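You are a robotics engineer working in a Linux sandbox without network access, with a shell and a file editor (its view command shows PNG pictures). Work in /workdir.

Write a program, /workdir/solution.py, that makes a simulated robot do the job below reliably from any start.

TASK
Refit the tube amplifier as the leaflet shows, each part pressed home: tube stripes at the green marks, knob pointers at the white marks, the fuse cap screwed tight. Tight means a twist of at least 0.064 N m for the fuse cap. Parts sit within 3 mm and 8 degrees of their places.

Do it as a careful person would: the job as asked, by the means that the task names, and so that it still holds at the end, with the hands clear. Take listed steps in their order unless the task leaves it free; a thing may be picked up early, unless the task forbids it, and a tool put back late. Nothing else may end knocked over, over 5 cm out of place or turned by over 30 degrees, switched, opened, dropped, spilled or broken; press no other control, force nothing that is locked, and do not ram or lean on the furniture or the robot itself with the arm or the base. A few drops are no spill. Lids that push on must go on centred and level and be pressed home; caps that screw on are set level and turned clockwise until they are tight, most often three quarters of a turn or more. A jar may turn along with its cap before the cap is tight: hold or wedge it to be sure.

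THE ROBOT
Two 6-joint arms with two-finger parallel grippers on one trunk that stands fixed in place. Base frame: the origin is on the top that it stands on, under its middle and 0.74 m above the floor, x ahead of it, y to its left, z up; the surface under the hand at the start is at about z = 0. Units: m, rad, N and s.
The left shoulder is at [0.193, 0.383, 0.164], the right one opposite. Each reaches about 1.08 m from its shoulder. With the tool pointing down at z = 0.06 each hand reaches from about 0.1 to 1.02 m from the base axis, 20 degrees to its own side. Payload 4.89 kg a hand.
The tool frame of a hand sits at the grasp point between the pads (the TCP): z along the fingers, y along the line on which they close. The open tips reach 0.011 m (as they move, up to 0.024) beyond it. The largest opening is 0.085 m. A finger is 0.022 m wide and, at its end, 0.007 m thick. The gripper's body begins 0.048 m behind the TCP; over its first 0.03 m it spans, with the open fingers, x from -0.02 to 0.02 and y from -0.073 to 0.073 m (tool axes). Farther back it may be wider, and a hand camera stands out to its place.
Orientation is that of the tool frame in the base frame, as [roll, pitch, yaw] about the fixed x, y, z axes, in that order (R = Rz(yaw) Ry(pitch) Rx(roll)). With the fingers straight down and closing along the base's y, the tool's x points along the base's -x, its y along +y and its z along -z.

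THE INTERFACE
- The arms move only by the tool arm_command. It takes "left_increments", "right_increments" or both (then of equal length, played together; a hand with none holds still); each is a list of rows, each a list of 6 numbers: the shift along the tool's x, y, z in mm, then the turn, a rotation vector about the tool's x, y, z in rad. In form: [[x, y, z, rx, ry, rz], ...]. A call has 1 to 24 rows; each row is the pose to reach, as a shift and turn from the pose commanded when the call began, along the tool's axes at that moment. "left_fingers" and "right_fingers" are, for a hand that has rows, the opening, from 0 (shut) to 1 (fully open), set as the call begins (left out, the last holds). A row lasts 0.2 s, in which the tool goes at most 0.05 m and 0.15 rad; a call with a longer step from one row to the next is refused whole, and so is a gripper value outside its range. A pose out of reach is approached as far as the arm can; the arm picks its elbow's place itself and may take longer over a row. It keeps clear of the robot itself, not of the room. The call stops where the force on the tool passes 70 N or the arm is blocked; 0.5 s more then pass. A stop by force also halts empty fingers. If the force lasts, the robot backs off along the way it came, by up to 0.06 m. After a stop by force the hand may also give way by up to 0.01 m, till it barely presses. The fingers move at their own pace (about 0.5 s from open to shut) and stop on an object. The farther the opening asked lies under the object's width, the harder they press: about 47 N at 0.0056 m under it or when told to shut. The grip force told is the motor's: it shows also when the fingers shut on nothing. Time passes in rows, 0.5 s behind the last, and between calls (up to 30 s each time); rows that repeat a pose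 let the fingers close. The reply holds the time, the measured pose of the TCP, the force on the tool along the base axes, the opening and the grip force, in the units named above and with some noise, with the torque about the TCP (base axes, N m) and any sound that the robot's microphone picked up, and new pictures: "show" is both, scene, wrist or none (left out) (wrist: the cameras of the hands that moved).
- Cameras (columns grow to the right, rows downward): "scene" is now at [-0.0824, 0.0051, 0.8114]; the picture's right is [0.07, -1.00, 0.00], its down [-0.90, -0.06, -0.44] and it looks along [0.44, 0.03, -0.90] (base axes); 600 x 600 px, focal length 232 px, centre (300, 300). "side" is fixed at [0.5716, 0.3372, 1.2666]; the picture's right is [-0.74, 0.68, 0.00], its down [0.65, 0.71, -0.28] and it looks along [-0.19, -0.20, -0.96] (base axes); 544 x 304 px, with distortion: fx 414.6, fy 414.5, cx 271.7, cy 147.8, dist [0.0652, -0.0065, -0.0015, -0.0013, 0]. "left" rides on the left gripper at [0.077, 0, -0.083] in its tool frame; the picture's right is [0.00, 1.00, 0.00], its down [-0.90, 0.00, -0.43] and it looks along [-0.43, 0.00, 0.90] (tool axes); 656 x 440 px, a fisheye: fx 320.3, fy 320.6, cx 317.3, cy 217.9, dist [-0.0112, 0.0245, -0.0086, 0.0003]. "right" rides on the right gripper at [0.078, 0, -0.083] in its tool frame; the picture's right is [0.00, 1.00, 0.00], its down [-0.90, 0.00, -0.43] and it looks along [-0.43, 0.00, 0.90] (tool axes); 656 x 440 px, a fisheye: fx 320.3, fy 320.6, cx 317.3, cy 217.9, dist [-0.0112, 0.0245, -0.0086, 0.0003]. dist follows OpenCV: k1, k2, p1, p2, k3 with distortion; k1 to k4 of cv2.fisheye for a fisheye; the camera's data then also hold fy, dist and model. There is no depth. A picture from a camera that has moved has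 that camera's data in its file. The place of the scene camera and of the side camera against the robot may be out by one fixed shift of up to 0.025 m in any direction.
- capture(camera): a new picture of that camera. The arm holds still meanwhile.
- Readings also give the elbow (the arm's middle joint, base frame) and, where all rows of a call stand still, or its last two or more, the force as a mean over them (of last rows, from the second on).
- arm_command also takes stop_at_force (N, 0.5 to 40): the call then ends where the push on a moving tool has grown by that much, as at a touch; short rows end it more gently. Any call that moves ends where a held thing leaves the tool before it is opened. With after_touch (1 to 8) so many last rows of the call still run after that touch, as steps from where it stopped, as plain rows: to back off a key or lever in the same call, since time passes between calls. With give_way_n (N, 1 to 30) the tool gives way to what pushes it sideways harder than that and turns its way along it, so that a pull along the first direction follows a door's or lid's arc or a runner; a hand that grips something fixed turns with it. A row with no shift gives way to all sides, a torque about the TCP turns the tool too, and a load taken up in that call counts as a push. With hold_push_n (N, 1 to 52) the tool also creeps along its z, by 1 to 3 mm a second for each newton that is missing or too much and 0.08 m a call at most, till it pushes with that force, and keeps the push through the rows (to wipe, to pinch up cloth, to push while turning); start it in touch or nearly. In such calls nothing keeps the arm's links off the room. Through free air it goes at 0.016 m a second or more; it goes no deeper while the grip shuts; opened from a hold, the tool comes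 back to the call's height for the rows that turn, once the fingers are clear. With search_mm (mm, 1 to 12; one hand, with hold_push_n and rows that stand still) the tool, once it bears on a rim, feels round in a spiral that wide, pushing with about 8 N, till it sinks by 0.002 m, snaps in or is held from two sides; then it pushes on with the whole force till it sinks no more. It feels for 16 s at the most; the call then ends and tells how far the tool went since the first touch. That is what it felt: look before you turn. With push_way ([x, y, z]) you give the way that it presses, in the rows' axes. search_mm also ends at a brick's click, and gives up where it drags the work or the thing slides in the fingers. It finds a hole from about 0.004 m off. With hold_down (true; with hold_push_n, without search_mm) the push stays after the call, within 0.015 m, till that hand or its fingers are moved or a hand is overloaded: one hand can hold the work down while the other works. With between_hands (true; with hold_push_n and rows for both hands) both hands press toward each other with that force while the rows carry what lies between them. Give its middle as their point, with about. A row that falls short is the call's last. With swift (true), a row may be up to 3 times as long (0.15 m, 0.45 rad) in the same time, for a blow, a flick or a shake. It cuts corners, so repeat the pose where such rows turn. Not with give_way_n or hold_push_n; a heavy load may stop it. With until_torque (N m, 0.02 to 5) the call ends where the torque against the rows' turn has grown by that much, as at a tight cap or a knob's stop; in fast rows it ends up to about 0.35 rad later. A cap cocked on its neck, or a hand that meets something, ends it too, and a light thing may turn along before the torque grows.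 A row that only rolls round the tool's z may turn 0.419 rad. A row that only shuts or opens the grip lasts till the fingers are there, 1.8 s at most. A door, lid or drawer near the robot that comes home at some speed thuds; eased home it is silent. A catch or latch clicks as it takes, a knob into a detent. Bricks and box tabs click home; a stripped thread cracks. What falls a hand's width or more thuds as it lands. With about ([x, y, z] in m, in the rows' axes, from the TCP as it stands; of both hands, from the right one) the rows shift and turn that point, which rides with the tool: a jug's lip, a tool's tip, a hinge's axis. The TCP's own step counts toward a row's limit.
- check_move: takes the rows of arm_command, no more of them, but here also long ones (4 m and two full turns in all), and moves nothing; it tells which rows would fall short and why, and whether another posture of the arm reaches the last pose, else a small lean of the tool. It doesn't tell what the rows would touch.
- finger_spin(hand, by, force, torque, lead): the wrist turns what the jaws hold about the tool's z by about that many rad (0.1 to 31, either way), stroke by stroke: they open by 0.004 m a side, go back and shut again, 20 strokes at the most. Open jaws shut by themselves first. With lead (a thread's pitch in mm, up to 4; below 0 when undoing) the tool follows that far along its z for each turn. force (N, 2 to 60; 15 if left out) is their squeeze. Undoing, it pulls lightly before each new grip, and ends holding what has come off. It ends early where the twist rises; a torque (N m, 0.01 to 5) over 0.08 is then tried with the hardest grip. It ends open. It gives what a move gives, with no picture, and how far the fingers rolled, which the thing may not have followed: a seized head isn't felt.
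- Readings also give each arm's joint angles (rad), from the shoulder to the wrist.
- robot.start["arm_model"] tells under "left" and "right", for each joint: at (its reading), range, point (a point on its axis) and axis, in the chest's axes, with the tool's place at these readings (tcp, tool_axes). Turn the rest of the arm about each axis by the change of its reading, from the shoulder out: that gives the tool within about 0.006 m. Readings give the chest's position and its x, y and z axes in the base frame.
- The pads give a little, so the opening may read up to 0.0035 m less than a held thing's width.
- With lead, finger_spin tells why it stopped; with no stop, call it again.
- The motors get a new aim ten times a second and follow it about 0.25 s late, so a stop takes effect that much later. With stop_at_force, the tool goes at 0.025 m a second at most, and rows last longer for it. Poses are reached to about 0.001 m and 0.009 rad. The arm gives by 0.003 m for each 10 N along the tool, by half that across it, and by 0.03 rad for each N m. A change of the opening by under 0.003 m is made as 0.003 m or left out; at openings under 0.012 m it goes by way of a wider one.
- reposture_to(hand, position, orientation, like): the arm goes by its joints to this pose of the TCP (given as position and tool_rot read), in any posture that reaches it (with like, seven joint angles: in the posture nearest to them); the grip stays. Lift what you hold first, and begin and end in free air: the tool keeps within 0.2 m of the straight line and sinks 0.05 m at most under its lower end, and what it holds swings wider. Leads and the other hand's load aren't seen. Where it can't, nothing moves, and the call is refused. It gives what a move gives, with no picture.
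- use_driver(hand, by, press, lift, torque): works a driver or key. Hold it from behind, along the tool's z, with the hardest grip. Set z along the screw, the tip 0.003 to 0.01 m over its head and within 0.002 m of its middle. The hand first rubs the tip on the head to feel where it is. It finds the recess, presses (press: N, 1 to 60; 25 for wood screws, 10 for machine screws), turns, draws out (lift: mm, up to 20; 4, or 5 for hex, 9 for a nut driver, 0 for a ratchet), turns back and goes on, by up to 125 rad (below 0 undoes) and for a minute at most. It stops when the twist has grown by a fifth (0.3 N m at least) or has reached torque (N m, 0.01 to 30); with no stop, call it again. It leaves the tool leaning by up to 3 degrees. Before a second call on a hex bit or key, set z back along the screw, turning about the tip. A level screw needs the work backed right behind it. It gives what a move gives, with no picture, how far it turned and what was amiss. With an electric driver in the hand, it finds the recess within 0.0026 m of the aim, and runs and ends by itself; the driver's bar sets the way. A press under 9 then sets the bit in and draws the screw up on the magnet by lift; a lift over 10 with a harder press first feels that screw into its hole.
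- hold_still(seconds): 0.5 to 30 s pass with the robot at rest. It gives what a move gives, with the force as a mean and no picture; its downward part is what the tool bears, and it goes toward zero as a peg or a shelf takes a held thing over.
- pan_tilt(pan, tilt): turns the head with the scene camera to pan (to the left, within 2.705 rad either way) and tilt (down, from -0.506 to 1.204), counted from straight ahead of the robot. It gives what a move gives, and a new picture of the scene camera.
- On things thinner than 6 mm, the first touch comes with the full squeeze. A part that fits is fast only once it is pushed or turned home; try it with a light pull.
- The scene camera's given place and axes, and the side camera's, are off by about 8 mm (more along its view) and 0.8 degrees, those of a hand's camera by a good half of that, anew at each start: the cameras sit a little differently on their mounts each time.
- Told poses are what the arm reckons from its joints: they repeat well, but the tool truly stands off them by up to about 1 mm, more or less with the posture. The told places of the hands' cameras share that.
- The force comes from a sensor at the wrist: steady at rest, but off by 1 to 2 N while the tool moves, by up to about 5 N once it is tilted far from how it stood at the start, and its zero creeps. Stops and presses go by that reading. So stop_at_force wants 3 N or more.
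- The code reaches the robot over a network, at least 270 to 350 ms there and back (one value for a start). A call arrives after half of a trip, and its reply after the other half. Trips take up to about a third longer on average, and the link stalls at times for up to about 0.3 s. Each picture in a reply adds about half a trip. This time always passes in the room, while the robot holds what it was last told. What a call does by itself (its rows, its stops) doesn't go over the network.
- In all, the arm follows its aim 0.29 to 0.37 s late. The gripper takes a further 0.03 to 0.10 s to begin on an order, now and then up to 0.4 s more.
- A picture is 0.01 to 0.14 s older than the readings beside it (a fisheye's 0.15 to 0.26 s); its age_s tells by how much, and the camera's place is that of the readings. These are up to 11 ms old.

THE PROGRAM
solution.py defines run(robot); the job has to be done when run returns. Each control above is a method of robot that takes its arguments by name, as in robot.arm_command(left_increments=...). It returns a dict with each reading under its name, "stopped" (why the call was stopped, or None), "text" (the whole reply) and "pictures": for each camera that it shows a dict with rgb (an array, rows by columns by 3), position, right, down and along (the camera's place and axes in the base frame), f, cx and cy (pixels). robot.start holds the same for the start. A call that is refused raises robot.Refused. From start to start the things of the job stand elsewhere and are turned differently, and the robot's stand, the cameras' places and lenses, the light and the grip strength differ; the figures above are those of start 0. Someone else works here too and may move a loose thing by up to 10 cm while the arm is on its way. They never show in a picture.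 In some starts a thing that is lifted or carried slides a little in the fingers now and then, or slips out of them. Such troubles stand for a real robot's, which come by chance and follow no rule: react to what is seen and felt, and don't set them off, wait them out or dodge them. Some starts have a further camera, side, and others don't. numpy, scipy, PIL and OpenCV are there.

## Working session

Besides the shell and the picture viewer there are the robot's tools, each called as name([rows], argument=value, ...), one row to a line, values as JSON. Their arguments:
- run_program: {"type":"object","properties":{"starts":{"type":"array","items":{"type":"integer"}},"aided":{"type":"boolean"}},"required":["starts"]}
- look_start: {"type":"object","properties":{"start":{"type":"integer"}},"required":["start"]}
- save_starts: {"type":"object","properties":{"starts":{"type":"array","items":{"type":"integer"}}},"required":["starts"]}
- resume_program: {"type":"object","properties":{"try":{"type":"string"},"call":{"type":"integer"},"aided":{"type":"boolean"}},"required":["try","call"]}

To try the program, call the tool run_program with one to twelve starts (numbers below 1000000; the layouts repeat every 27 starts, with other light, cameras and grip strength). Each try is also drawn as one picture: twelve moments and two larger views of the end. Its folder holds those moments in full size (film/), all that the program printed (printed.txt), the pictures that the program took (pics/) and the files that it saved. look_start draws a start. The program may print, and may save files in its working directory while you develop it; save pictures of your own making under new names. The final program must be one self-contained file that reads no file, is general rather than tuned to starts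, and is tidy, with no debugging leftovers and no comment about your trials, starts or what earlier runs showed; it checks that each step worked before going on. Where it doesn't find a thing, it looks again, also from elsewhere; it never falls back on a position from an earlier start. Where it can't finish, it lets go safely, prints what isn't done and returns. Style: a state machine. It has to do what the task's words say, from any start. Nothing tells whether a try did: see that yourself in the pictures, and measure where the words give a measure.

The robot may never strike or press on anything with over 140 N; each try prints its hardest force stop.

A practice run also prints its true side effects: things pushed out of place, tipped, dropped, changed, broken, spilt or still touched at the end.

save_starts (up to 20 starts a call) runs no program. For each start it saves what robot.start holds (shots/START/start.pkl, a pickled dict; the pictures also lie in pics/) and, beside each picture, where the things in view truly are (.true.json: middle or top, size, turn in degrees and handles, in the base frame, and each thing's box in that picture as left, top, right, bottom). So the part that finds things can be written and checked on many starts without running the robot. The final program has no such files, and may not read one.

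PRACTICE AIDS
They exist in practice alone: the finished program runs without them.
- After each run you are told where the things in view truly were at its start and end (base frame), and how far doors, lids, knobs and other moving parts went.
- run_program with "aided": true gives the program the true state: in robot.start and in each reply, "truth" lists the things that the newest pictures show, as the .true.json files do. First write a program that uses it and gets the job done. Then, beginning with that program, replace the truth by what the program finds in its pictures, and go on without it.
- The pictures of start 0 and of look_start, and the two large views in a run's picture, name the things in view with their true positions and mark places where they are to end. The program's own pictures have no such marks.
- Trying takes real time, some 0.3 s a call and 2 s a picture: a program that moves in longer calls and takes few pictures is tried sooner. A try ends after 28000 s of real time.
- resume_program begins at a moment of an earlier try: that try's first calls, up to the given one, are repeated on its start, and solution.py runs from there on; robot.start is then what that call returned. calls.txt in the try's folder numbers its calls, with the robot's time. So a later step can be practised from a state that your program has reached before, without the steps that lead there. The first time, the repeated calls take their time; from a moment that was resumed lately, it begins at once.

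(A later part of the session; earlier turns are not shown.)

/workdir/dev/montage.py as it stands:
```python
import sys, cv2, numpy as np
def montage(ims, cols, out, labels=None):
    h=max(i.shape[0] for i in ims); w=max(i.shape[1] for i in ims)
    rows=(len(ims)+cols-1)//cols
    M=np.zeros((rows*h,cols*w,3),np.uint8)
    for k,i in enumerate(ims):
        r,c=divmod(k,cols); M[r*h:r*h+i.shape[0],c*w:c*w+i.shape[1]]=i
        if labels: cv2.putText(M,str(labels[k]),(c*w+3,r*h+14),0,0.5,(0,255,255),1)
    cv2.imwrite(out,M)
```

View /workdir/v/a.png

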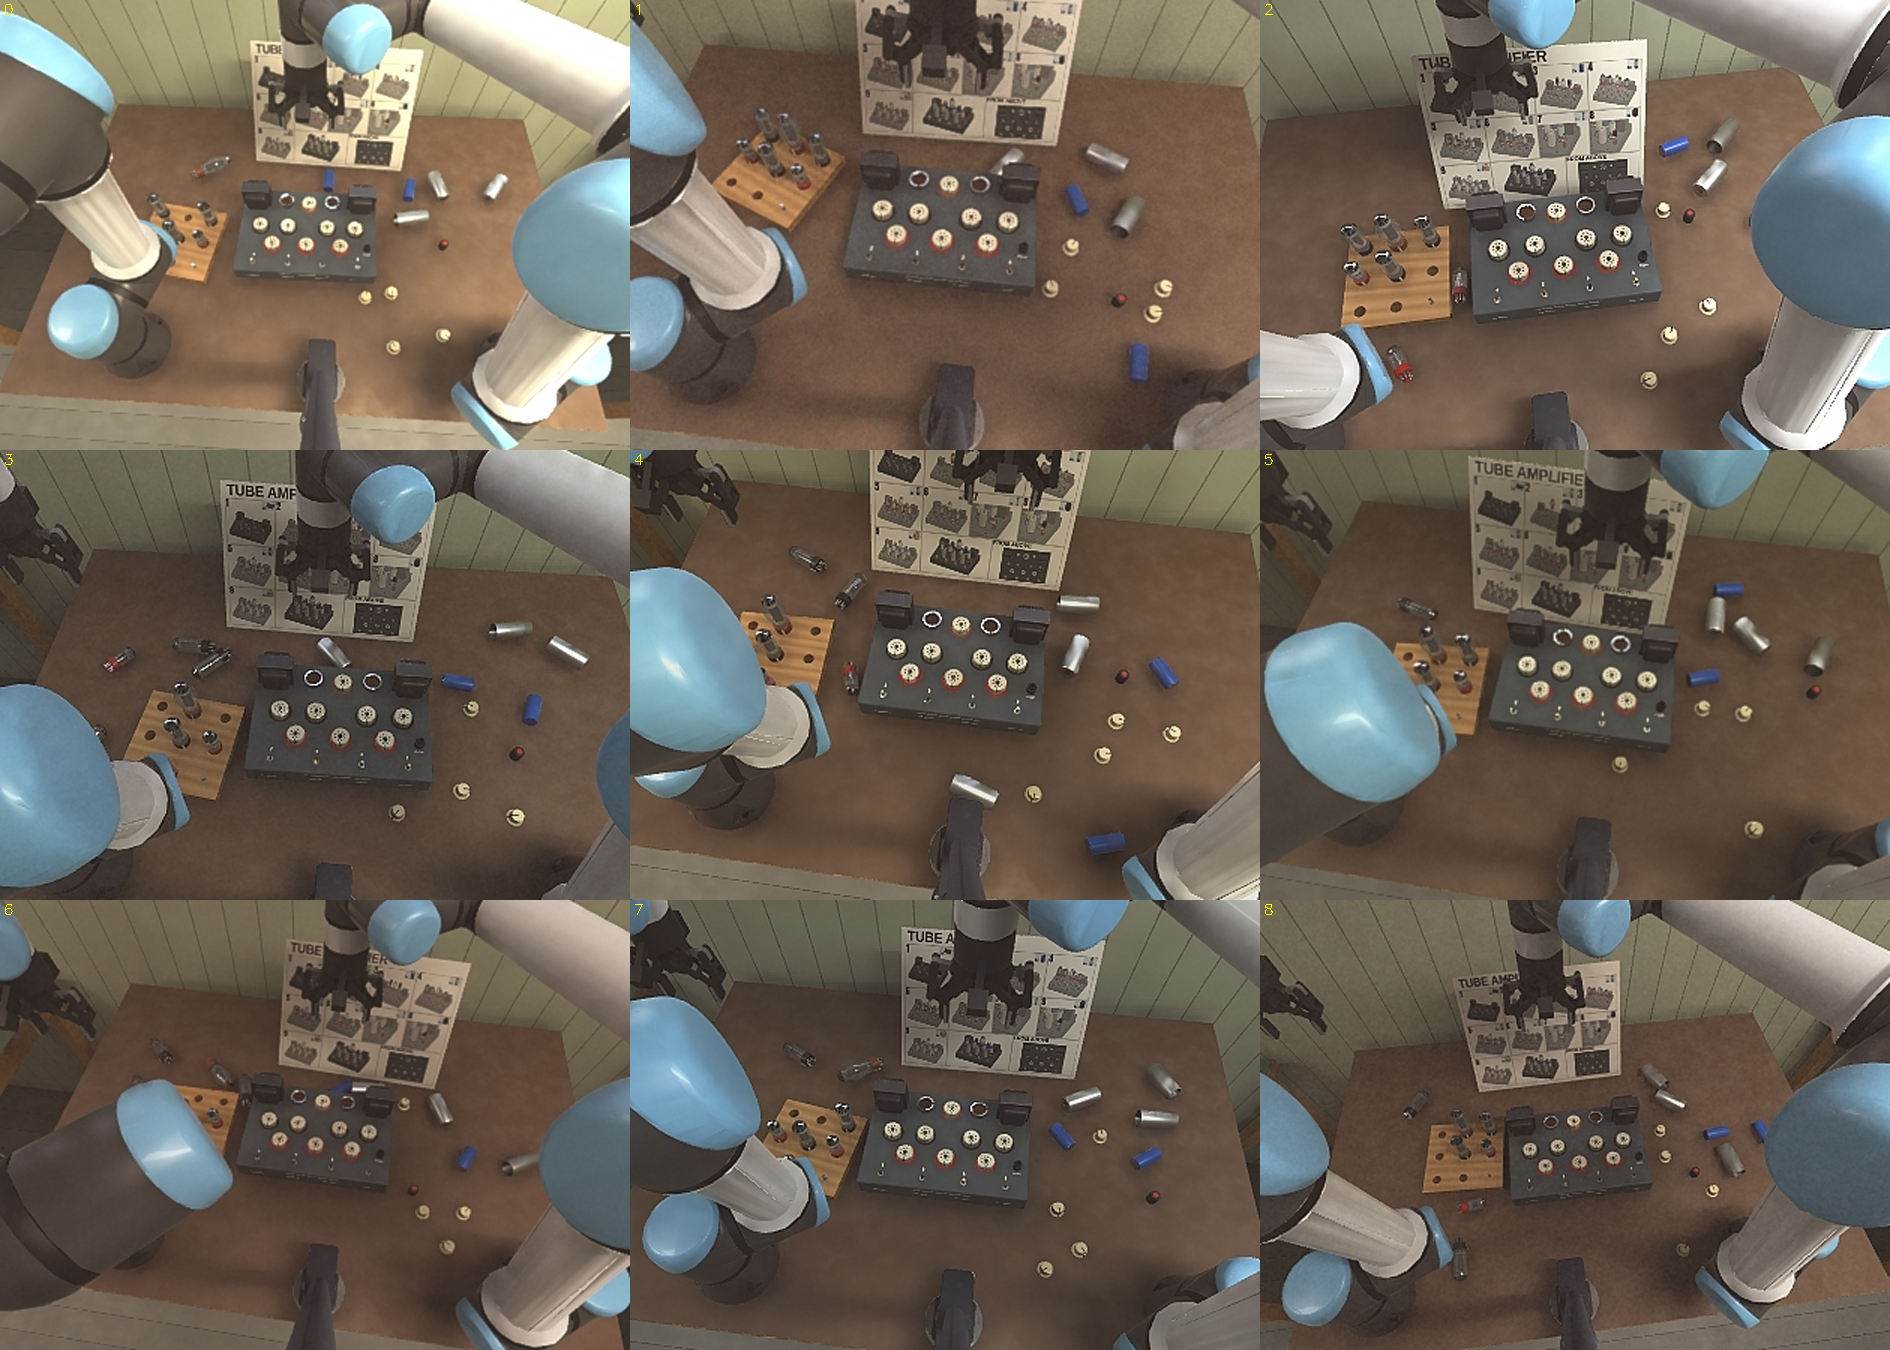

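View /workdir/v/b.png

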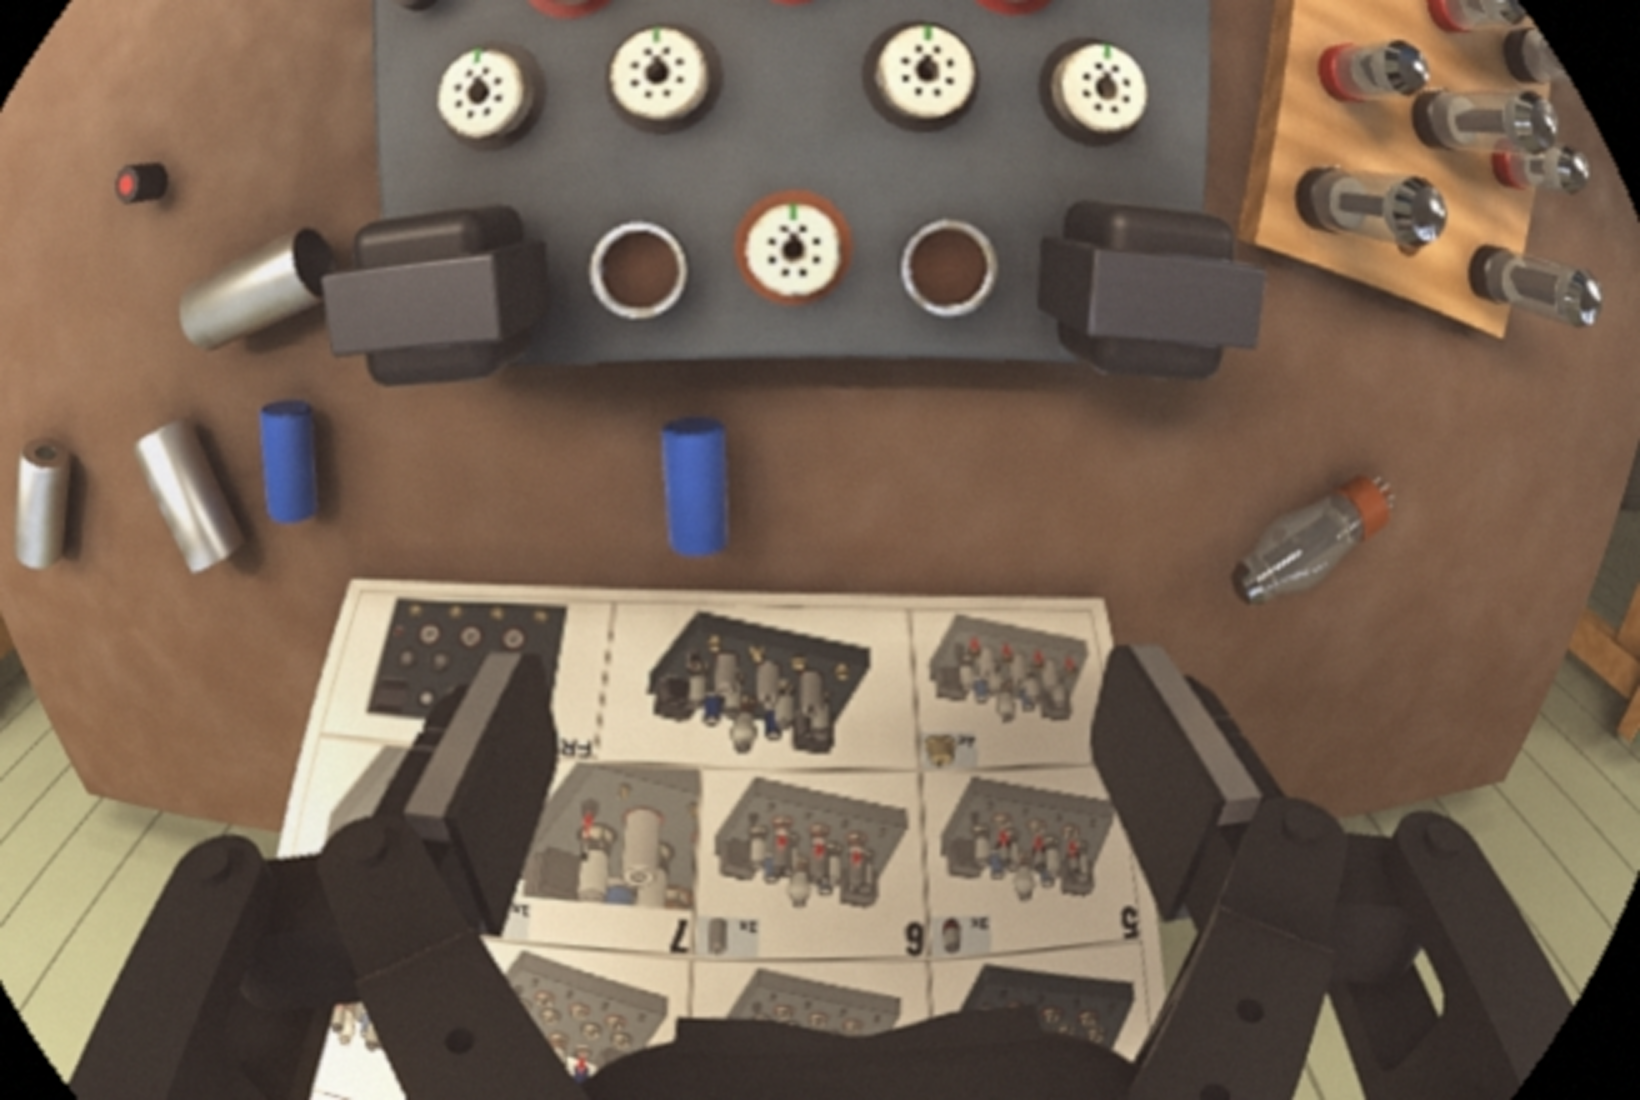

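```bash
cd /workdir; python3 -c "
import json,glob,pickle
for s in range(27):
    T={}
    for f in glob.glob(f'shots/{s}/pics/*.true.json'):
        d=json.load(open(f))
        for k in d:
            if k not in('time_s','things'): print('extra',k)
        for t in d['things']:
            T[(t['name'],tuple(t['centre']))]=t
    st=pickle.load(open(f'shots/{s}/start.pkl','rb'))
    print('==',s,st['left_position'],st['right_position'],st['chest position'],list(st['pictures']))
    if s<6:
      for k in sorted(T): t=T[k]; print('   ',{a:b for a,b in t.items() if a!='box'})
"
```

```text
== 0 [0.2961, 0.7704, 0.3518] [0.4718, 0.0537, 0.2804] [0.0, 0.0, 0.1638] ['scene', 'right', 'left', 'side']
    {'name': 'black based tube', 'centre': [0.268, 0.453, 0.055], 'size': [0.032, 0.032, 0.098], 'yaw': -113.0, 'tilt': 0, 'foot_top_z': [0.006, 0.104]}
    {'name': 'black based tube', 'centre': [0.325, 0.379, 0.055], 'size': [0.032, 0.032, 0.098], 'yaw': -63.0, 'tilt': 0, 'foot_top_z': [0.006, 0.104]}
    {'name': 'black based tube', 'centre': [0.381, 0.305, 0.055], 'size': [0.032, 0.032, 0.098], 'yaw': -86.0, 'tilt': 0, 'foot_top_z': [0.006, 0.104]}
    {'name': 'black based tube', 'centre': [0.399, 0.435, 0.055], 'size': [0.032, 0.032, 0.098], 'yaw': -128.0, 'tilt': 0, 'foot_top_z': [0.006, 0.104]}
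    {'name': 'blue capacitor', 'centre': [0.514, -0.219, 0.015], 'size': [0.029, 0.029, 0.06], 'yaw': 169.0, 'tilt': 90, 'foot_top_z': [0.0, 0.029]}
    {'name': 'blue capacitor', 'centre': [0.535, 0.003, 0.015], 'size': [0.029, 0.029, 0.06], 'yaw': 180.0, 'tilt': 90, 'foot_top_z': [0.0, 0.029]}
    {'name': 'brown based tube', 'centre': [0.563, 0.341, 0.02], 'size': [0.044, 0.044, 0.118], 'yaw': 46.0, 'tilt': 86, 'foot_top_z': [-0.011, 0.052]}
    {'name': 'cartridge fuse', 'centre': [0.25, 0.322, 0.02], 'size': [0.006, 0.006, 0.032], 'yaw': -98.0, 'tilt': 0, 'foot_top_z': [0.004, 0.036]}
    {'name': 'pointer knob', 'centre': [0.086, -0.162, 0.01], 'size': [0.028, 0.028, 0.019], 'yaw': -51.0, 'tilt': 0, 'foot_top_z': [0.0, 0.019]}
    {'name': 'pointer knob', 'centre': [0.215, -0.161, 0.01], 'size': [0.028, 0.028, 0.019], 'yaw': 94.0, 'tilt': 0, 'foot_top_z': [0.0, 0.019]}
    {'name': 'red based tube', 'centre': [0.259, 0.388, 0.042], 'size': [0.029, 0.029, 0.072], 'yaw': -90.0, 'tilt': 0, 'foot_top_z': [0.006, 0.078]}
    {'name': 'red based tube', 'centre': [0.316, 0.313, 0.042], 'size': [0.029, 0.029, 0.072], 'yaw': -133.0, 'tilt': 0, 'foot_top_z': [0.006, 0.078]}
    {'name': 'red based tube', 'centre': [0.333, 0.444, 0.042], 'size': [0.029, 0.029, 0.072], 'yaw': -73.0, 'tilt': 0, 'foot_top_z': [0.006, 0.078]}
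    {'name': 'shield can', 'centre': [0.422, -0.219, 0.019], 'size': [0.038, 0.038, 0.082], 'yaw': -78.0, 'tilt': 90, 'foot_top_z': [0.0, 0.038]}
    {'name': 'shield can', 'centre': [0.528, -0.452, 0.019], 'size': [0.038, 0.038, 0.082], 'yaw': 146.0, 'tilt': 90, 'foot_top_z': [0.0, 0.038]}
    {'name': 'shield can', 'centre': [0.528, -0.299, 0.019], 'size': [0.038, 0.038, 0.082], 'yaw': -165.0, 'tilt': 90, 'foot_top_z': [0.0, 0.038]}
== 1 [0.4685, 0.5878, 0.2978] [0.3847, 0.056, 0.355] [-0.0001, 0.0001, 0.1639] ['scene', 'right', 'left', 'side']
    {'name': 'black based tube', 'centre': [0.254, 0.437, 0.015], 'size': [0.032, 0.032, 0.098], 'yaw': 24.0, 'tilt': 92, 'foot_top_z': [-0.006, 0.036]}
    {'name': 'black based tube', 'centre': [0.447, 0.404, 0.055], 'size': [0.032, 0.032, 0.098], 'yaw': -78.0, 'tilt': 0, 'foot_top_z': [0.006, 0.104]}
    {'name': 'black based tube', 'centre': [0.483, 0.318, 0.055], 'size': [0.032, 0.032, 0.098], 'yaw': -101.0, 'tilt': 0, 'foot_top_z': [0.006, 0.104]}
    {'name': 'black based tube', 'centre': [0.533, 0.44, 0.055], 'size': [0.032, 0.032, 0.098], 'yaw': -143.0, 'tilt': 0, 'foot_top_z': [0.006, 0.104]}
    {'name': 'blue capacitor', 'centre': [0.132, -0.303, 0.015], 'size': [0.029, 0.029, 0.06], 'yaw': 173.0, 'tilt': 90, 'foot_top_z': [0.0, 0.029]}
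    {'name': 'blue capacitor', 'centre': [0.448, -0.204, 0.015], 'size': [0.029, 0.029, 0.06], 'yaw': -156.0, 'tilt': 90, 'foot_top_z': [0.0, 0.029]}
    {'name': 'brown based tube', 'centre': [0.508, 0.379, 0.065], 'size': [0.044, 0.044, 0.118], 'yaw': -93.0, 'tilt': 0, 'foot_top_z': [0.006, 0.124]}
    {'name': 'cartridge fuse', 'centre': [0.361, 0.369, 0.02], 'size': [0.006, 0.006, 0.032], 'yaw': -113.0, 'tilt': 0, 'foot_top_z': [0.004, 0.036]}
    {'name': 'pointer knob', 'centre': [0.256, -0.156, 0.01], 'size': [0.028, 0.028, 0.019], 'yaw': -81.0, 'tilt': 0, 'foot_top_z': [0.0, 0.019]}
    {'name': 'pointer knob', 'centre': [0.279, -0.362, 0.01], 'size': [0.028, 0.028, 0.019], 'yaw': 169.0, 'tilt': 0, 'foot_top_z': [0.0, 0.019]}
    {'name': 'red based tube', 'centre': [0.267, 0.355, 0.014], 'size': [0.029, 0.029, 0.072], 'yaw': 98.0, 'tilt': 93, 'foot_top_z': [-0.005, 0.033]}
    {'name': 'red based tube', 'centre': [0.422, 0.343, 0.042], 'size': [0.029, 0.029, 0.072], 'yaw': -148.0, 'tilt': 0, 'foot_top_z': [0.006, 0.078]}
    {'name': 'red based tube', 'centre': [0.472, 0.465, 0.042], 'size': [0.029, 0.029, 0.072], 'yaw': -88.0, 'tilt': 0, 'foot_top_z': [0.006, 0.078]}
    {'name': 'shield can', 'centre': [0.419, -0.303, 0.019], 'size': [0.038, 0.038, 0.082], 'yaw': -28.0, 'tilt': 90, 'foot_top_z': [0.0, 0.038]}
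    {'name': 'shield can', 'centre': [0.511, -0.059, 0.019], 'size': [0.038, 0.038, 0.082], 'yaw': 125.0, 'tilt': 90, 'foot_top_z': [0.0, 0.038]}
    {'name': 'shield can', 'centre': [0.556, -0.266, 0.019], 'size': [0.038, 0.038, 0.082], 'yaw': 62.0, 'tilt': 90, 'foot_top_z': [0.0, 0.038]}
== 2 [0.469, 0.4674, 0.3237] [0.4725, 0.0348, 0.2816] [0.0001, 0.0, 0.164] ['scene', 'right', 'left', 'side']
    {'name': 'black based tube', 'centre': [0.178, 0.36, 0.015], 'size': [0.032, 0.032, 0.098], 'yaw': 100.0, 'tilt': 92, 'foot_top_z': [-0.006, 0.036]}
    {'name': 'black based tube', 'centre': [0.35, 0.265, 0.055], 'size': [0.032, 0.032, 0.098], 'yaw': -55.0, 'tilt': 0, 'foot_top_z': [0.006, 0.104]}
    {'name': 'black based tube', 'centre': [0.416, 0.199, 0.055], 'size': [0.032, 0.032, 0.098], 'yaw': -78.0, 'tilt': 0, 'foot_top_z': [0.006, 0.104]}
    {'name': 'black based tube', 'centre': [0.416, 0.331, 0.055], 'size': [0.032, 0.032, 0.098], 'yaw': -120.0, 'tilt': 0, 'foot_top_z': [0.006, 0.104]}
    {'name': 'blue capacitor', 'centre': [0.372, -0.47, 0.015], 'size': [0.029, 0.029, 0.06], 'yaw': 72.0, 'tilt': 90, 'foot_top_z': [0.0, 0.029]}
    {'name': 'blue capacitor', 'centre': [0.59, -0.331, 0.015], 'size': [0.029, 0.029, 0.06], 'yaw': -74.0, 'tilt': 90, 'foot_top_z': [0.0, 0.029]}
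    {'name': 'brown based tube', 'centre': [0.416, 0.265, 0.065], 'size': [0.044, 0.044, 0.118], 'yaw': -70.0, 'tilt': 0, 'foot_top_z': [0.006, 0.124]}
    {'name': 'cartridge fuse', 'centre': [0.284, 0.199, 0.02], 'size': [0.006, 0.006, 0.032], 'yaw': -90.0, 'tilt': 0, 'foot_top_z': [0.004, 0.036]}
    {'name': 'pointer knob', 'centre': [0.094, -0.172, 0.01], 'size': [0.028, 0.028, 0.019], 'yaw': 15.0, 'tilt': 0, 'foot_top_z': [0.0, 0.019]}
    {'name': 'pointer knob', 'centre': [0.167, -0.224, 0.01], 'size': [0.028, 0.028, 0.019], 'yaw': -113.0, 'tilt': 0, 'foot_top_z': [0.0, 0.019]}
    {'name': 'red based tube', 'centre': [0.178, 0.257, 0.014], 'size': [0.029, 0.029, 0.072], 'yaw': 104.0, 'tilt': 93, 'foot_top_z': [-0.005, 0.033]}
    {'name': 'red based tube', 'centre': [0.315, 0.149, 0.014], 'size': [0.029, 0.029, 0.072], 'yaw': 77.0, 'tilt': 93, 'foot_top_z': [-0.005, 0.033]}
    {'name': 'red based tube', 'centre': [0.35, 0.331, 0.042], 'size': [0.029, 0.029, 0.072], 'yaw': -65.0, 'tilt': 0, 'foot_top_z': [0.006, 0.078]}
    {'name': 'shield can', 'centre': [0.244, -0.526, 0.019], 'size': [0.038, 0.038, 0.082], 'yaw': 69.0, 'tilt': 90, 'foot_top_z': [0.0, 0.038]}
    {'name': 'shield can', 'centre': [0.49, -0.386, 0.019], 'size': [0.038, 0.038, 0.082], 'yaw': 132.0, 'tilt': 90, 'foot_top_z': [0.0, 0.038]}
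    {'name': 'shield can', 'centre': [0.603, -0.447, 0.019], 'size': [0.038, 0.038, 0.082], 'yaw': -45.0, 'tilt': 90, 'foot_top_z': [0.0, 0.038]}
== 3 [0.433, 0.4756, 0.3022] [0.4725, 0.0461, 0.2686] [0.0001, 0.0002, 0.1641] ['scene', 'right', 'left', 'side']
    {'name': 'black based tube', 'centre': [0.279, 0.496, 0.015], 'size': [0.032, 0.032, 0.098], 'yaw': 42.0, 'tilt': 91, 'foot_top_z': [-0.004, 0.035]}
    {'name': 'black based tube', 'centre': [0.294, 0.302, 0.055], 'size': [0.032, 0.032, 0.098], 'yaw': -63.0, 'tilt': 0, 'foot_top_z': [0.006, 0.104]}
    {'name': 'black based tube', 'centre': [0.484, 0.279, 0.015], 'size': [0.032, 0.032, 0.098], 'yaw': -141.0, 'tilt': 92, 'foot_top_z': [-0.006, 0.036]}
    {'name': 'black based tube', 'centre': [0.525, 0.327, 0.015], 'size': [0.032, 0.032, 0.098], 'yaw': 170.0, 'tilt': 92, 'foot_top_z': [-0.006, 0.036]}
    {'name': 'blue capacitor', 'centre': [0.418, -0.387, 0.015], 'size': [0.029, 0.029, 0.06], 'yaw': 161.0, 'tilt': 90, 'foot_top_z': [0.0, 0.029]}
    {'name': 'blue capacitor', 'centre': [0.471, -0.241, 0.015], 'size': [0.029, 0.029, 0.06], 'yaw': -98.0, 'tilt': 90, 'foot_top_z': [0.0, 0.029]}
    {'name': 'brown based tube', 'centre': [0.359, 0.293, 0.065], 'size': [0.044, 0.044, 0.118], 'yaw': -78.0, 'tilt': 0, 'foot_top_z': [0.006, 0.124]}
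    {'name': 'cartridge fuse', 'centre': [0.22, 0.245, 0.02], 'size': [0.006, 0.006, 0.032], 'yaw': -98.0, 'tilt': 0, 'foot_top_z': [0.004, 0.036]}
    {'name': 'pointer knob', 'centre': [0.189, -0.112, 0.01], 'size': [0.028, 0.028, 0.019], 'yaw': 49.0, 'tilt': 0, 'foot_top_z': [0.0, 0.019]}
    {'name': 'pointer knob', 'centre': [0.196, -0.326, 0.01], 'size': [0.028, 0.028, 0.019], 'yaw': 2.0, 'tilt': 0, 'foot_top_z': [0.0, 0.019]}
    {'name': 'red based tube', 'centre': [0.229, 0.311, 0.042], 'size': [0.029, 0.029, 0.072], 'yaw': -90.0, 'tilt': 0, 'foot_top_z': [0.006, 0.078]}
    {'name': 'red based tube', 'centre': [0.285, 0.237, 0.042], 'size': [0.029, 0.029, 0.072], 'yaw': -133.0, 'tilt': 0, 'foot_top_z': [0.006, 0.078]}
    {'name': 'red based tube', 'centre': [0.478, 0.479, 0.014], 'size': [0.029, 0.029, 0.072], 'yaw': 41.0, 'tilt': 93, 'foot_top_z': [-0.005, 0.033]}
    {'name': 'shield can', 'centre': [0.517, 0.019, 0.019], 'size': [0.038, 0.038, 0.082], 'yaw': -140.0, 'tilt': 90, 'foot_top_z': [0.0, 0.038]}
    {'name': 'shield can', 'centre': [0.563, -0.482, 0.019], 'size': [0.038, 0.038, 0.082], 'yaw': -127.0, 'tilt': 90, 'foot_top_z': [0.0, 0.038]}
    {'name': 'shield can', 'centre': [0.617, -0.37, 0.019], 'size': [0.038, 0.038, 0.082], 'yaw': -79.0, 'tilt': 90, 'foot_top_z': [0.0, 0.038]}
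== 4 [0.4354, 0.4793, 0.2704] [0.4748, 0.0058, 0.3307] [0.0001, -0.0001, 0.1641] ['scene', 'right', 'left', 'side']
    {'name': 'black based tube', 'centre': [0.209, 0.466, 0.015], 'size': [0.032, 0.032, 0.098], 'yaw': 173.0, 'tilt': 91, 'foot_top_z': [-0.004, 0.035]}
    {'name': 'black based tube', 'centre': [0.329, 0.412, 0.055], 'size': [0.032, 0.032, 0.098], 'yaw': -53.0, 'tilt': 0, 'foot_top_z': [0.006, 0.104]}
    {'name': 'black based tube', 'centre': [0.511, 0.3, 0.015], 'size': [0.032, 0.032, 0.098], 'yaw': 64.0, 'tilt': 92, 'foot_top_z': [-0.006, 0.036]}
    {'name': 'black based tube', 'centre': [0.583, 0.414, 0.015], 'size': [0.032, 0.032, 0.098], 'yaw': 149.0, 'tilt': 92, 'foot_top_z': [-0.006, 0.036]}
    {'name': 'blue capacitor', 'centre': [0.05, -0.245, 0.015], 'size': [0.029, 0.029, 0.06], 'yaw': -73.0, 'tilt': 90, 'foot_top_z': [0.0, 0.029]}
    {'name': 'blue capacitor', 'centre': [0.399, -0.364, 0.015], 'size': [0.029, 0.029, 0.06], 'yaw': 32.0, 'tilt': 90, 'foot_top_z': [0.0, 0.029]}
    {'name': 'brown based tube', 'centre': [0.395, 0.414, 0.065], 'size': [0.044, 0.044, 0.118], 'yaw': -68.0, 'tilt': 0, 'foot_top_z': [0.006, 0.124]}
    {'name': 'cartridge fuse', 'centre': [0.265, 0.343, 0.02], 'size': [0.006, 0.006, 0.032], 'yaw': -88.0, 'tilt': 0, 'foot_top_z': [0.004, 0.036]}
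    {'name': 'pointer knob', 'centre': [0.122, -0.121, 0.01], 'size': [0.028, 0.028, 0.019], 'yaw': 78.0, 'tilt': 0, 'foot_top_z': [0.0, 0.019]}
    {'name': 'pointer knob', 'centre': [0.212, -0.245, 0.01], 'size': [0.028, 0.028, 0.019], 'yaw': -172.0, 'tilt': 0, 'foot_top_z': [0.0, 0.019]}
    {'name': 'red based tube', 'centre': [0.263, 0.409, 0.042], 'size': [0.029, 0.029, 0.072], 'yaw': -80.0, 'tilt': 0, 'foot_top_z': [0.006, 0.078]}
    {'name': 'red based tube', 'centre': [0.303, 0.254, 0.014], 'size': [0.029, 0.029, 0.072], 'yaw': -86.0, 'tilt': 93, 'foot_top_z': [-0.005, 0.033]}
    {'name': 'red based tube', 'centre': [0.326, 0.478, 0.042], 'size': [0.029, 0.029, 0.072], 'yaw': -63.0, 'tilt': 0, 'foot_top_z': [0.006, 0.078]}
    {'name': 'shield can', 'centre': [0.109, -0.013, 0.019], 'size': [0.038, 0.038, 0.082], 'yaw': -108.0, 'tilt': 90, 'foot_top_z': [0.0, 0.038]}
    {'name': 'shield can', 'centre': [0.41, -0.184, 0.019], 'size': [0.038, 0.038, 0.082], 'yaw': 161.0, 'tilt': 90, 'foot_top_z': [0.0, 0.038]}
    {'name': 'shield can', 'centre': [0.54, -0.19, 0.019], 'size': [0.038, 0.038, 0.082], 'yaw': -87.0, 'tilt': 90, 'foot_top_z': [0.0, 0.038]}
== 5 [0.3806, 0.5114, 0.2999] [0.3874, 0.0282, 0.3236] [0.0, 0.0, 0.1641] ['scene', 'right', 'left', 'side']
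    {'name': 'black based tube', 'centre': [0.268, 0.526, 0.015], 'size': [0.032, 0.032, 0.098], 'yaw': 122.0, 'tilt': 92, 'foot_top_z': [-0.006, 0.036]}
    {'name': 'black based tube', 'centre': [0.305, 0.354, 0.055], 'size': [0.032, 0.032, 0.098], 'yaw': -50.0, 'tilt': 0, 'foot_top_z': [0.006, 0.104]}
    {'name': 'black based tube', 'centre': [0.376, 0.293, 0.055], 'size': [0.032, 0.032, 0.098], 'yaw': -73.0, 'tilt': 0, 'foot_top_z': [0.006, 0.104]}
    {'name': 'black based tube', 'centre': [0.49, 0.446, 0.015], 'size': [0.032, 0.032, 0.098], 'yaw': -19.0, 'tilt': 92, 'foot_top_z': [-0.006, 0.036]}
    {'name': 'blue capacitor', 'centre': [0.405, -0.183, 0.015], 'size': [0.029, 0.029, 0.06], 'yaw': 109.0, 'tilt': 90, 'foot_top_z': [0.0, 0.029]}
    {'name': 'blue capacitor', 'centre': [0.645, -0.235, 0.015], 'size': [0.029, 0.029, 0.06], 'yaw': 101.0, 'tilt': 90, 'foot_top_z': [0.0, 0.029]}
    {'name': 'brown based tube', 'centre': [0.37, 0.359, 0.065], 'size': [0.044, 0.044, 0.118], 'yaw': -65.0, 'tilt': 0, 'foot_top_z': [0.006, 0.124]}
    {'name': 'cartridge fuse', 'centre': [0.244, 0.283, 0.02], 'size': [0.006, 0.006, 0.032], 'yaw': -85.0, 'tilt': 0, 'foot_top_z': [0.004, 0.036]}
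    {'name': 'pointer knob', 'centre': [0.201, -0.035, 0.01], 'size': [0.028, 0.028, 0.019], 'yaw': 85.0, 'tilt': 0, 'foot_top_z': [0.0, 0.019]}
    {'name': 'pointer knob', 'centre': [0.341, -0.186, 0.01], 'size': [0.028, 0.028, 0.019], 'yaw': 168.0, 'tilt': 0, 'foot_top_z': [0.0, 0.019]}
    {'name': 'red based tube', 'centre': [0.239, 0.349, 0.042], 'size': [0.029, 0.029, 0.072], 'yaw': -77.0, 'tilt': 0, 'foot_top_z': [0.006, 0.078]}
    {'name': 'red based tube', 'centre': [0.31, 0.288, 0.042], 'size': [0.029, 0.029, 0.072], 'yaw': -120.0, 'tilt': 0, 'foot_top_z': [0.006, 0.078]}
    {'name': 'red based tube', 'centre': [0.379, 0.544, 0.014], 'size': [0.029, 0.029, 0.072], 'yaw': 42.0, 'tilt': 93, 'foot_top_z': [-0.005, 0.033]}
    {'name': 'shield can', 'centre': [0.491, -0.422, 0.019], 'size': [0.038, 0.038, 0.082], 'yaw': -24.0, 'tilt': 90, 'foot_top_z': [0.0, 0.038]}
    {'name': 'shield can', 'centre': [0.519, -0.284, 0.019], 'size': [0.038, 0.038, 0.082], 'yaw': -140.0, 'tilt': 90, 'foot_top_z': [0.0, 0.038]}
    {'name': 'shield can', 'centre': [0.558, -0.206, 0.019], 'size': [0.038, 0.038, 0.082], 'yaw': 177.0, 'tilt': 90, 'foot_top_z': [0.0, 0.038]}
== 6 [0.3474, 0.5224, 0.297] [0.4741, 0.0286, 0.2906] [-0.0, 0.0001, 0.1637] ['scene', 'right', 'left', 'side']
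== 7 [0.4651, 0.5241, 0.2876] [0.3885, 0.0144, 0.3654] [0.0, -0.0001, 0.164] ['scene', 'right', 'left', 'side']
== 8 [0.5394, 0.4873, 0.3267] [0.4746, -0.007, 0.3433] [-0.0, 0.0, 0.1642] ['scene', 'right', 'left', 'side']
== 9 [0.5268, 0.5754, 0.2975] [0.4748, 0.0105, 0.2908] [-0.0002, -0.0001, 0.1638] ['scene', 'right', 'left', 'side']
== 10 [0.443, 0.5141, 0.3115] [0.4743, 0.0195, 0.3158] [-0.0001, 0.0001, 0.1641] ['scene', 'right', 'left', 'side']
== 11 [0.4783, 0.5554, 0.3704] [0.3874, 0.0262, 0.3302] [0.0001, -0.0001, 0.164] ['scene', 'right', 'left', 'side']
== 12 [0.4139, 0.4749, 0.3533] [0.4736, 0.0262, 0.2744] [0.0001, -0.0001, 0.1638] ['scene', 'right', 'left', 'side']
== 13 [0.3559, 0.5187, 0.3221] [0.3865, 0.0367, 0.3628] [-0.0001, 0.0, 0.1639] ['scene', 'right', 'left', 'side']
== 14 [0.345, 0.8401, 0.3108] [0.6533, -0.2814, 0.2721] [0.0, -0.0, 0.1638] ['scene', 'right', 'left', 'side']
== 15 [0.5027, 0.5391, 0.2818] [0.4481, -0.489, 0.2721] [0.0001, -0.0001, 0.164] ['scene', 'right', 'left', 'side']
== 16 [0.5382, 0.5394, 0.3461] [0.5559, -0.0718, 0.3601] [0.0, -0.0001, 0.164] ['scene', 'right', 'left', 'side']
== 17 [0.5851, 0.4947, 0.3142] [0.4735, -0.033, 0.3013] [-0.0, -0.0001, 0.164] ['scene', 'right', 'left', 'side']
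== 18 [0.4348, 0.5016, 0.309] [0.3883, 0.0097, 0.3676] [0.0001, -0.0003, 0.1643] ['scene', 'right', 'left', 'side']
== 19 [0.4323, 0.4698, 0.3592] [0.3856, 0.0474, 0.3769] [0.0, 0.0002, 0.1641] ['scene', 'right', 'left', 'side']
== 20 [0.4736, 0.4476, 0.3423] [0.4636, -0.1003, 0.3724] [-0.0001, 0.0, 0.1641] ['scene', 'right', 'left', 'side']
== 21 [0.3117, 0.784, 0.3179] [0.4741, 0.0339, 0.2835] [-0.0001, 0.0, 0.164] ['scene', 'right', 'left', 'side']
== 22 [0.525, 0.5478, 0.3016] [0.5601, 0.0162, 0.3116] [-0.0, 0.0001, 0.1639] ['scene', 'right', 'left', 'side']
== 23 [0.4528, 0.484, 0.3572] [0.3884, -0.0104, 0.3644] [0.0001, 0.0, 0.1639] ['scene', 'right', 'left', 'side']
== 24 [0.5289, 0.5569, 0.2879] [0.3825, 0.0653, 0.3096] [-0.0001, 0.0001, 0.1638] ['scene', 'right', 'left', 'side']
== 25 [0.496, 0.5112, 0.3076] [0.3873, 0.0269, 0.3705] [-0.0, 0.0001, 0.1641] ['scene', 'right', 'left', 'side']
== 26 [0.3467, 0.8458, 0.3068] [0.3863, 0.0355, 0.3787] [0.0, -0.0, 0.1641] ['scene', 'right', 'left', 'side']
```

look_start(start=3)

```text
clock: 0.0
left_position: [0.433, 0.4756, 0.3022]
left_tool_rot: [3.141, 0.0, -3.141]
left_ft_force: [0.0, 0.0, 0.0]
left_wrist_torque: [0.0, 0.0, 0.0]
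left_grip_width: 0.0851
left_grasp_force: 0.0
left_joint angles: [-0.511, -0.333, 0.0, 1.958, 1.625, 1.571, -0.511]
left_elbow: [-0.0579, 0.3462, 0.566]
right_position: [0.4725, 0.0461, 0.2686]
right_tool_rot: [3.141, 0.0, -3.142]
right_ft_force: [0.0, 0.0, 0.0]
right_wrist_torque: [0.0, 0.0, 0.0]
right_grip_width: 0.0851
right_grasp_force: 0.1
right_joint angles: [0.63, 0.288, 0.0, 1.44, 1.728, 1.571, 0.63]
right_elbow: [0.153, -0.3431, 0.5718]
chest position: [0.0001, 0.0002, 0.1641]
chest axes: [[1.0, 0.0, 0.0], [0.0, 1.0, 0.0], [0.0, 0.0, 1.0]]
head pan, tilt: [0.068, 1.061]
pictures: runs/003_start3/pics/000_scene.png, runs/003_start3/pics/000_right.png, runs/003_start3/pics/000_left.png, runs/003_start3/pics/000_side.png
```

```bash
cd /workdir; cat > dev/base0.py <<'E'
import numpy as np, cv2, pickle
from scipy.spatial.transform import Rotation as Rot
DOWN=np.array([[-1.,0,0],[0,1,0],[0,0,-1]])
def rv(v): return Rot.from_rotvec(v).as_matrix()
def Rz(a): return rv([0,0,a])
def Ry(a): return rv([0,a,0])
def Rx(a): return rv([a,0,0])
class Bot:
    def __init__(s,robot):
        s.r=robot; s.last=robot.start; s.log=[]
    def pose(s,h):
        return np.array(s.last[h+'_position']), Rot.from_euler('xyz',s.last[h+'_tool_rot']).as_matrix()
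    def move(s,h,p,R,fingers=None,step=0.045,turn=0.14,**kw):
        p=np.array(p,float)
        while True:
            p0,R0=s.pose(h)
            d=R0.T@(p-p0); w=Rot.from_matrix(R0.T@R).as_rotvec()
            n=int(max(1,np.ceil(np.linalg.norm(d)/step),np.ceil(np.linalg.norm(w)/turn)))
            rows=[list(d*1000*k/n)+list(w*k/n) for k in range(1,min(n,24)+1)]
            a={h+'_increments':rows}
            if fingers is not None: a[h+'_fingers']=fingers
            s.last=s.r.arm_command(**a,**kw)
            if n<=24 or s.last['stopped']: break
        if s.last['stopped']: print('STOP',s.last['stopped'])
        return s.last
    def cap(s,c):
        r=s.r.capture(camera=c); return r['pictures'][c]
E
cat dev/base0.py > solution.py; cat >> solution.py <<'E'
def run(robot):
    b=Bot(robot)
    r=robot.capture(camera='right'); print(r.keys()); print(r['text'])
    # leaflet
    for p,t in [((0.50,0.0,0.30),-0.3),((0.55,0.08,0.25),-0.6),((0.55,-0.08,0.25),-0.6),((0.57,0.08,0.15),-0.6),((0.57,-0.08,0.15),-0.6),((0.57,0.0,0.15),-0.6)]:
        r=b.move('right',p,Ry(t)@DOWN); print(r['text'])
        b.cap('right')
    b.move('right',(0.45,0,0.25),DOWN)
    for p,t in [((0.35,0.0,0.2),0.44),((0.25,0.08,0.12),0.44),((0.25,-0.08,0.12),0.44),((0.2,0.0,0.12),0.0)]:
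        r=b.move('right',p,Ry(t)@DOWN); 
        b.cap('right')
E
```

```text
(no output)
```

run_program(starts=[0], aided=true)

```text
start 0: the program ran to its end; ended at 25 s after 22 calls; force stops 0; side effects: none; picture: runs/004_start0/film.png
truly, at the start (base frame, m): cartridge fuse middle [0.25, 0.322, 0.02], turned -98.0 degrees; brown based tube middle [0.563, 0.341, 0.02], turned 46.0 degrees; blue capacitor middle [0.514, -0.219, 0.015], turned 169.0 degrees; blue capacitor middle [0.535, 0.003, 0.015], turned 180.0 degrees; black based tube middle [0.399, 0.435, 0.055], turned -128.0 degrees; black based tube middle [0.381, 0.305, 0.055], turned -86.0 degrees; black based tube middle [0.325, 0.379, 0.055], turned -63.0 degrees; black based tube middle [0.268, 0.453, 0.055], turned -113.0 degrees; red based tube middle [0.333, 0.444, 0.042], turned -73.0 degrees; shield can middle [0.528, -0.299, 0.019], turned -165.0 degrees; red based tube middle [0.316, 0.313, 0.042], turned -133.0 degrees; shield can middle [0.422, -0.219, 0.019], turned -78.0 degrees; red based tube middle [0.259, 0.388, 0.042], turned -90.0 degrees; shield can middle [0.528, -0.452, 0.019], turned 146.0 degrees; pointer knob middle [0.215, -0.161, 0.01], turned 94.0 degrees; pointer knob middle [0.086, -0.162, 0.01], turned -51.0 degrees
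truly, at the end (base frame, m): cartridge fuse middle [0.25, 0.322, 0.02], turned -98.0 degrees; brown based tube middle [0.563, 0.341, 0.02], turned 46.0 degrees; blue capacitor middle [0.514, -0.219, 0.015], turned 169.0 degrees; blue capacitor middle [0.535, 0.003, 0.015], turned 180.0 degrees; black based tube middle [0.399, 0.435, 0.055], turned -128.0 degrees; black based tube middle [0.381, 0.305, 0.055], turned -86.0 degrees; black based tube middle [0.325, 0.379, 0.055], turned -63.0 degrees; black based tube middle [0.268, 0.453, 0.055], turned -113.0 degrees; red based tube middle [0.333, 0.444, 0.042], turned -73.0 degrees; shield can middle [0.528, -0.299, 0.019], turned -165.0 degrees; red based tube middle [0.316, 0.313, 0.042], turned -133.0 degrees; shield can middle [0.422, -0.219, 0.019], turned -78.0 degrees; red based tube middle [0.259, 0.388, 0.042], turned -90.0 degrees; shield can middle [0.528, -0.452, 0.019], turned 146.0 degrees; pointer knob middle [0.215, -0.161, 0.01], turned 94.0 degrees; pointer knob middle [0.086, -0.162, 0.01], turned -51.0 degrees
 0.0], [0.0001, 1.0, 0.0], [0.0, 0.0, 1.0]]
head pan, tilt: [0.065, 1.114]
clock: 8.7
left_position: [0.2961, 0.7705, 0.3517]
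left_tool_rot: [3.141, 0.0, -3.142]
left_ft_force: [0.0, -0.1, 0.1]
left_wrist_torque: [0.01, 0.0, 0.0]
left_grip_width: 0.0851
left_grasp_force: 0.0
left_joint angles: [-1.3, -0.216, 0.0, 1.749, 1.534, 1.571, -1.3]
left_elbow: [0.0422, 0.33, 0.5792]
right_position: [0.5705, 0.0794, 0.1496]
right_tool_rot: [-3.136, 0.601, -3.142]
right_ft_force: [1.9, 1.7, 1.1]
right_wrist_torque: [-0.21, 0.31, -0.15]
right_grip_width: 0.0851
right_grasp_force: 0.0
right_joint angles: [0.714, 0.504, 0.0, 1.7, 2.679, 1.953, 0.621]
right_elbow: [0.211, -0.28, 0.5359]
right joints allow a turn about the tool's z of: [2.443, -3.665]
chest position: [0.0, 0.0, 0.1638]
chest axes: [[1.0, 0.0001, 0.0], [-0.0001, 1.0, 0.0], [0.0, 0.0, 1.0]]
head pan, tilt: [0.065, 1.114]
clock: 11.2
left_position: [0.2962, 0.7704, 0.3516]
left_tool_rot: [3.141, 0.0, -3.142]
left_ft_force: [-0.1, 0.0, 0.0]
left_wrist_torque: [0.0, -0.01, 0.0]
left_grip_width: 0.0851
left_grasp_force: 0.1
left_joint angles: [-1.3, -0.216, 0.0, 1.749, 1.534, 1.571, -1.3]
left_elbow: [0.0422, 0.33, 0.5792]
right_position: [0.5701, -0.0799, 0.1495]
right_tool_rot: [3.142, 0.601, -3.14]
right_ft_force: [1.6, 2.2, 0.6]
right_wrist_torque: [-0.25, 0.27, -0.19]
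right_grip_width: 0.0851
right_grasp_force: 0.1
right_joint angles: [0.471, 0.29, 0.0, 2.056, 2.894, 1.829, 0.396]
right_elbow: [0.165, -0.3589, 0.571]
right joints allow a turn about the tool's z of: [2.618, -3.316]
chest position: [0.0, 0.0, 0.1638]
chest axes: [[1.0, -0.0001, 0.0], [0.0001, 1.0, 0.0], [0.0, 0.0, 1.0]]
head pan, tilt: [0.065, 1.114]
clock: 13.0
left_position: [0.296, 0.7705, 0.3516]
left_tool_rot: [3.141, 0.0, -3.142]
left_ft_force: [0.0, 0.1, -0.1]
left_wrist_torque: [-0.02, 0.0, 0.01]
left_grip_width: 0.0851
left_grasp_force: 0.0
left_joint angles: [-1.3, -0.216, 0.0, 1.751, 1.534, 1.571, -1.3]
left_elbow: [0.0422, 0.33, 0.5792]
right_position: [0.5698, -0.0001, 0.1501]
right_tool_rot: [-3.14, 0.601, -3.14]
right_ft_force: [1.7, 2.1, 0.8]
right_wrist_torque: [-0.22, 0.25, -0.19]
right_grip_width: 0.0851
right_grasp_force: 0.1
right_joint angles: [0.604, 0.391, 0.0, 1.892, 2.796, 1.899, 0.517]
right_elbow: [0.189, -0.3219, 0.5568]
right joints allow a turn about the tool's z of: [2.443, -3.491]
chest position: [0.0, 0.0, 0.1638]
chest axes: [[1.0, 0.0, 0.0], [0.0, 1.0, 0.0], [0.0, 0.0, 1.0]]
head pan, tilt: [0.065, 1.114]
```

```bash
cd /workdir; ls runs/004_start0 runs/004_start0/pics; head -40 runs/004_start0/printed.txt; cat runs/004_start0/calls.txt | cut -c1-200; python3 -c "
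import sys,glob; sys.path.insert(0,'dev')
from montage import *
fs=sorted(glob.glob('runs/004_start0/pics/*right.png'))
print(fs)
ims=[cv2.imread(f)[::-1,::-1] for f in fs]
montage(ims,3,'v/a.png',[f[-13:] for f in fs])
"
```

```text
runs/004_start0:
calls.txt
film
film.png
pics
printed.txt
solution.py

runs/004_start0/pics:
000_left.json
000_left.png
000_right.json
000_right.png
000_scene.json
000_scene.png
000_side.json
000_side.png
001_right.json
001_right.png
003_right.json
003_right.png
005_right.json
005_right.png
008_right.json
008_right.png
010_right.json
010_right.png
012_right.json
012_right.png
015_right.json
015_right.png
019_right.json
019_right.png
021_right.json
021_right.png
023_right.json
023_right.png
026_right.json
026_right.png
dict_keys(['stopped', 'text', 'taken', 'truth', 'pictures'])
taken
clock: 1.9
left_position: [0.2962, 0.7703, 0.3517]
left_tool_rot: [3.141, 0.0, -3.142]
left_ft_force: [-0.1, -0.2, 0.0]
left_wrist_torque: [0.02, -0.01, 0.0]
left_grip_width: 0.0851
left_grasp_force: 0.1
left_joint angles: [-1.3, -0.216, 0.0, 1.749, 1.534, 1.571, -1.3]
left_elbow: [0.0422, 0.33, 0.5792]
right_position: [0.4996, -0.0003, 0.3003]
right_tool_rot: [3.136, 0.298, 3.141]
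right_ft_force: [0.9, 1.0, 0.7]
right_wrist_torque: [-0.14, 0.15, -0.06]
right_grip_width: 0.0851
right_grasp_force: 0.1
right_joint angles: [0.606, 0.143, 0.0, 1.628, 2.019, 1.735, 0.585]
right_elbow: [0.106, -0.3799, 0.5849]
right joints allow a turn about the tool's z of: [2.443, -3.491]
chest position: [0.0, 0.0, 0.1638]
chest axes: [[1.0, 0.0, 0.0], [0.0, 1.0, 0.0], [0.0, 0.0, 1.0]]
head pan, tilt: [0.065, 1.114]
clock: 4.0
left_position: [0.296, 0.7705, 0.3517]
left_tool_rot: [3.141, 0.0, -3.142]
left_ft_force: [-0.2, 0.0, 0.0]
left_wrist_torque: [0.0, -0.03, 0.01]
left_grip_width: 0.0851
left_grasp_force: 0.1
left_joint angles: [-1.3, -0.216, 0.0, 1.749, 1.534, 1.571, -1.3]
left_elbow: [0.0422, 0.33, 0.5792]
right_position: [0.5502, 0.08, 0.2498]
right_tool_rot: [-3.135, 0.597, 3.142]
right_ft_force: [1.9, 2.4, 0.8]
right_wrist_torque: [-0.27, 0.28, -0.21]
right_grip_width: 0.0851
right_grasp_force: 0.0
right_joint angles: [0.737, 0.361, 0.0, 1.62, 2.445, 1.963, 0.644]
right_elbow: [0.167, -0.3141, 0.562]
1 0.2 s capture
2 1.9 s arm_command
3 2.3 s capture
4 4.0 s arm_command
5 4.3 s capture
6 6.3 s arm_command
7 6.6 s capture
8 8.7 s arm_command
9 9.0 s capture
10 11.2 s arm_command
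11 11.5 s capture
12 13.0 s arm_command
13 13.3 s capture
14 15.5 s arm_command
15 17.3 s arm_command
16 17.6 s capture
17 19.5 s arm_command
18 19.8 s capture
19 21.8 s arm_command
20 22.1 s capture
21 24.0 s arm_command
22 24.4 s capture
['runs/004_start0/pics/000_right.png', 'runs/004_start0/pics/001_right.png', 'runs/004_start0/pics/003_right.png', 'runs/004_start0/pics/005_right.png', 'runs/004_start0/pics/008_right.png', 'runs/004_start0/pics/010_right.png', 'runs/004_start0/pics/012_right.png', 'runs/004_start0/pics/015_right.png', 'runs/004_start0/pics/019_right.png', 'runs/004_start0/pics/021_right.png', 'runs/004_start0/pics/023_right.png', 'runs/004_start0/pics/026_right.png']
```

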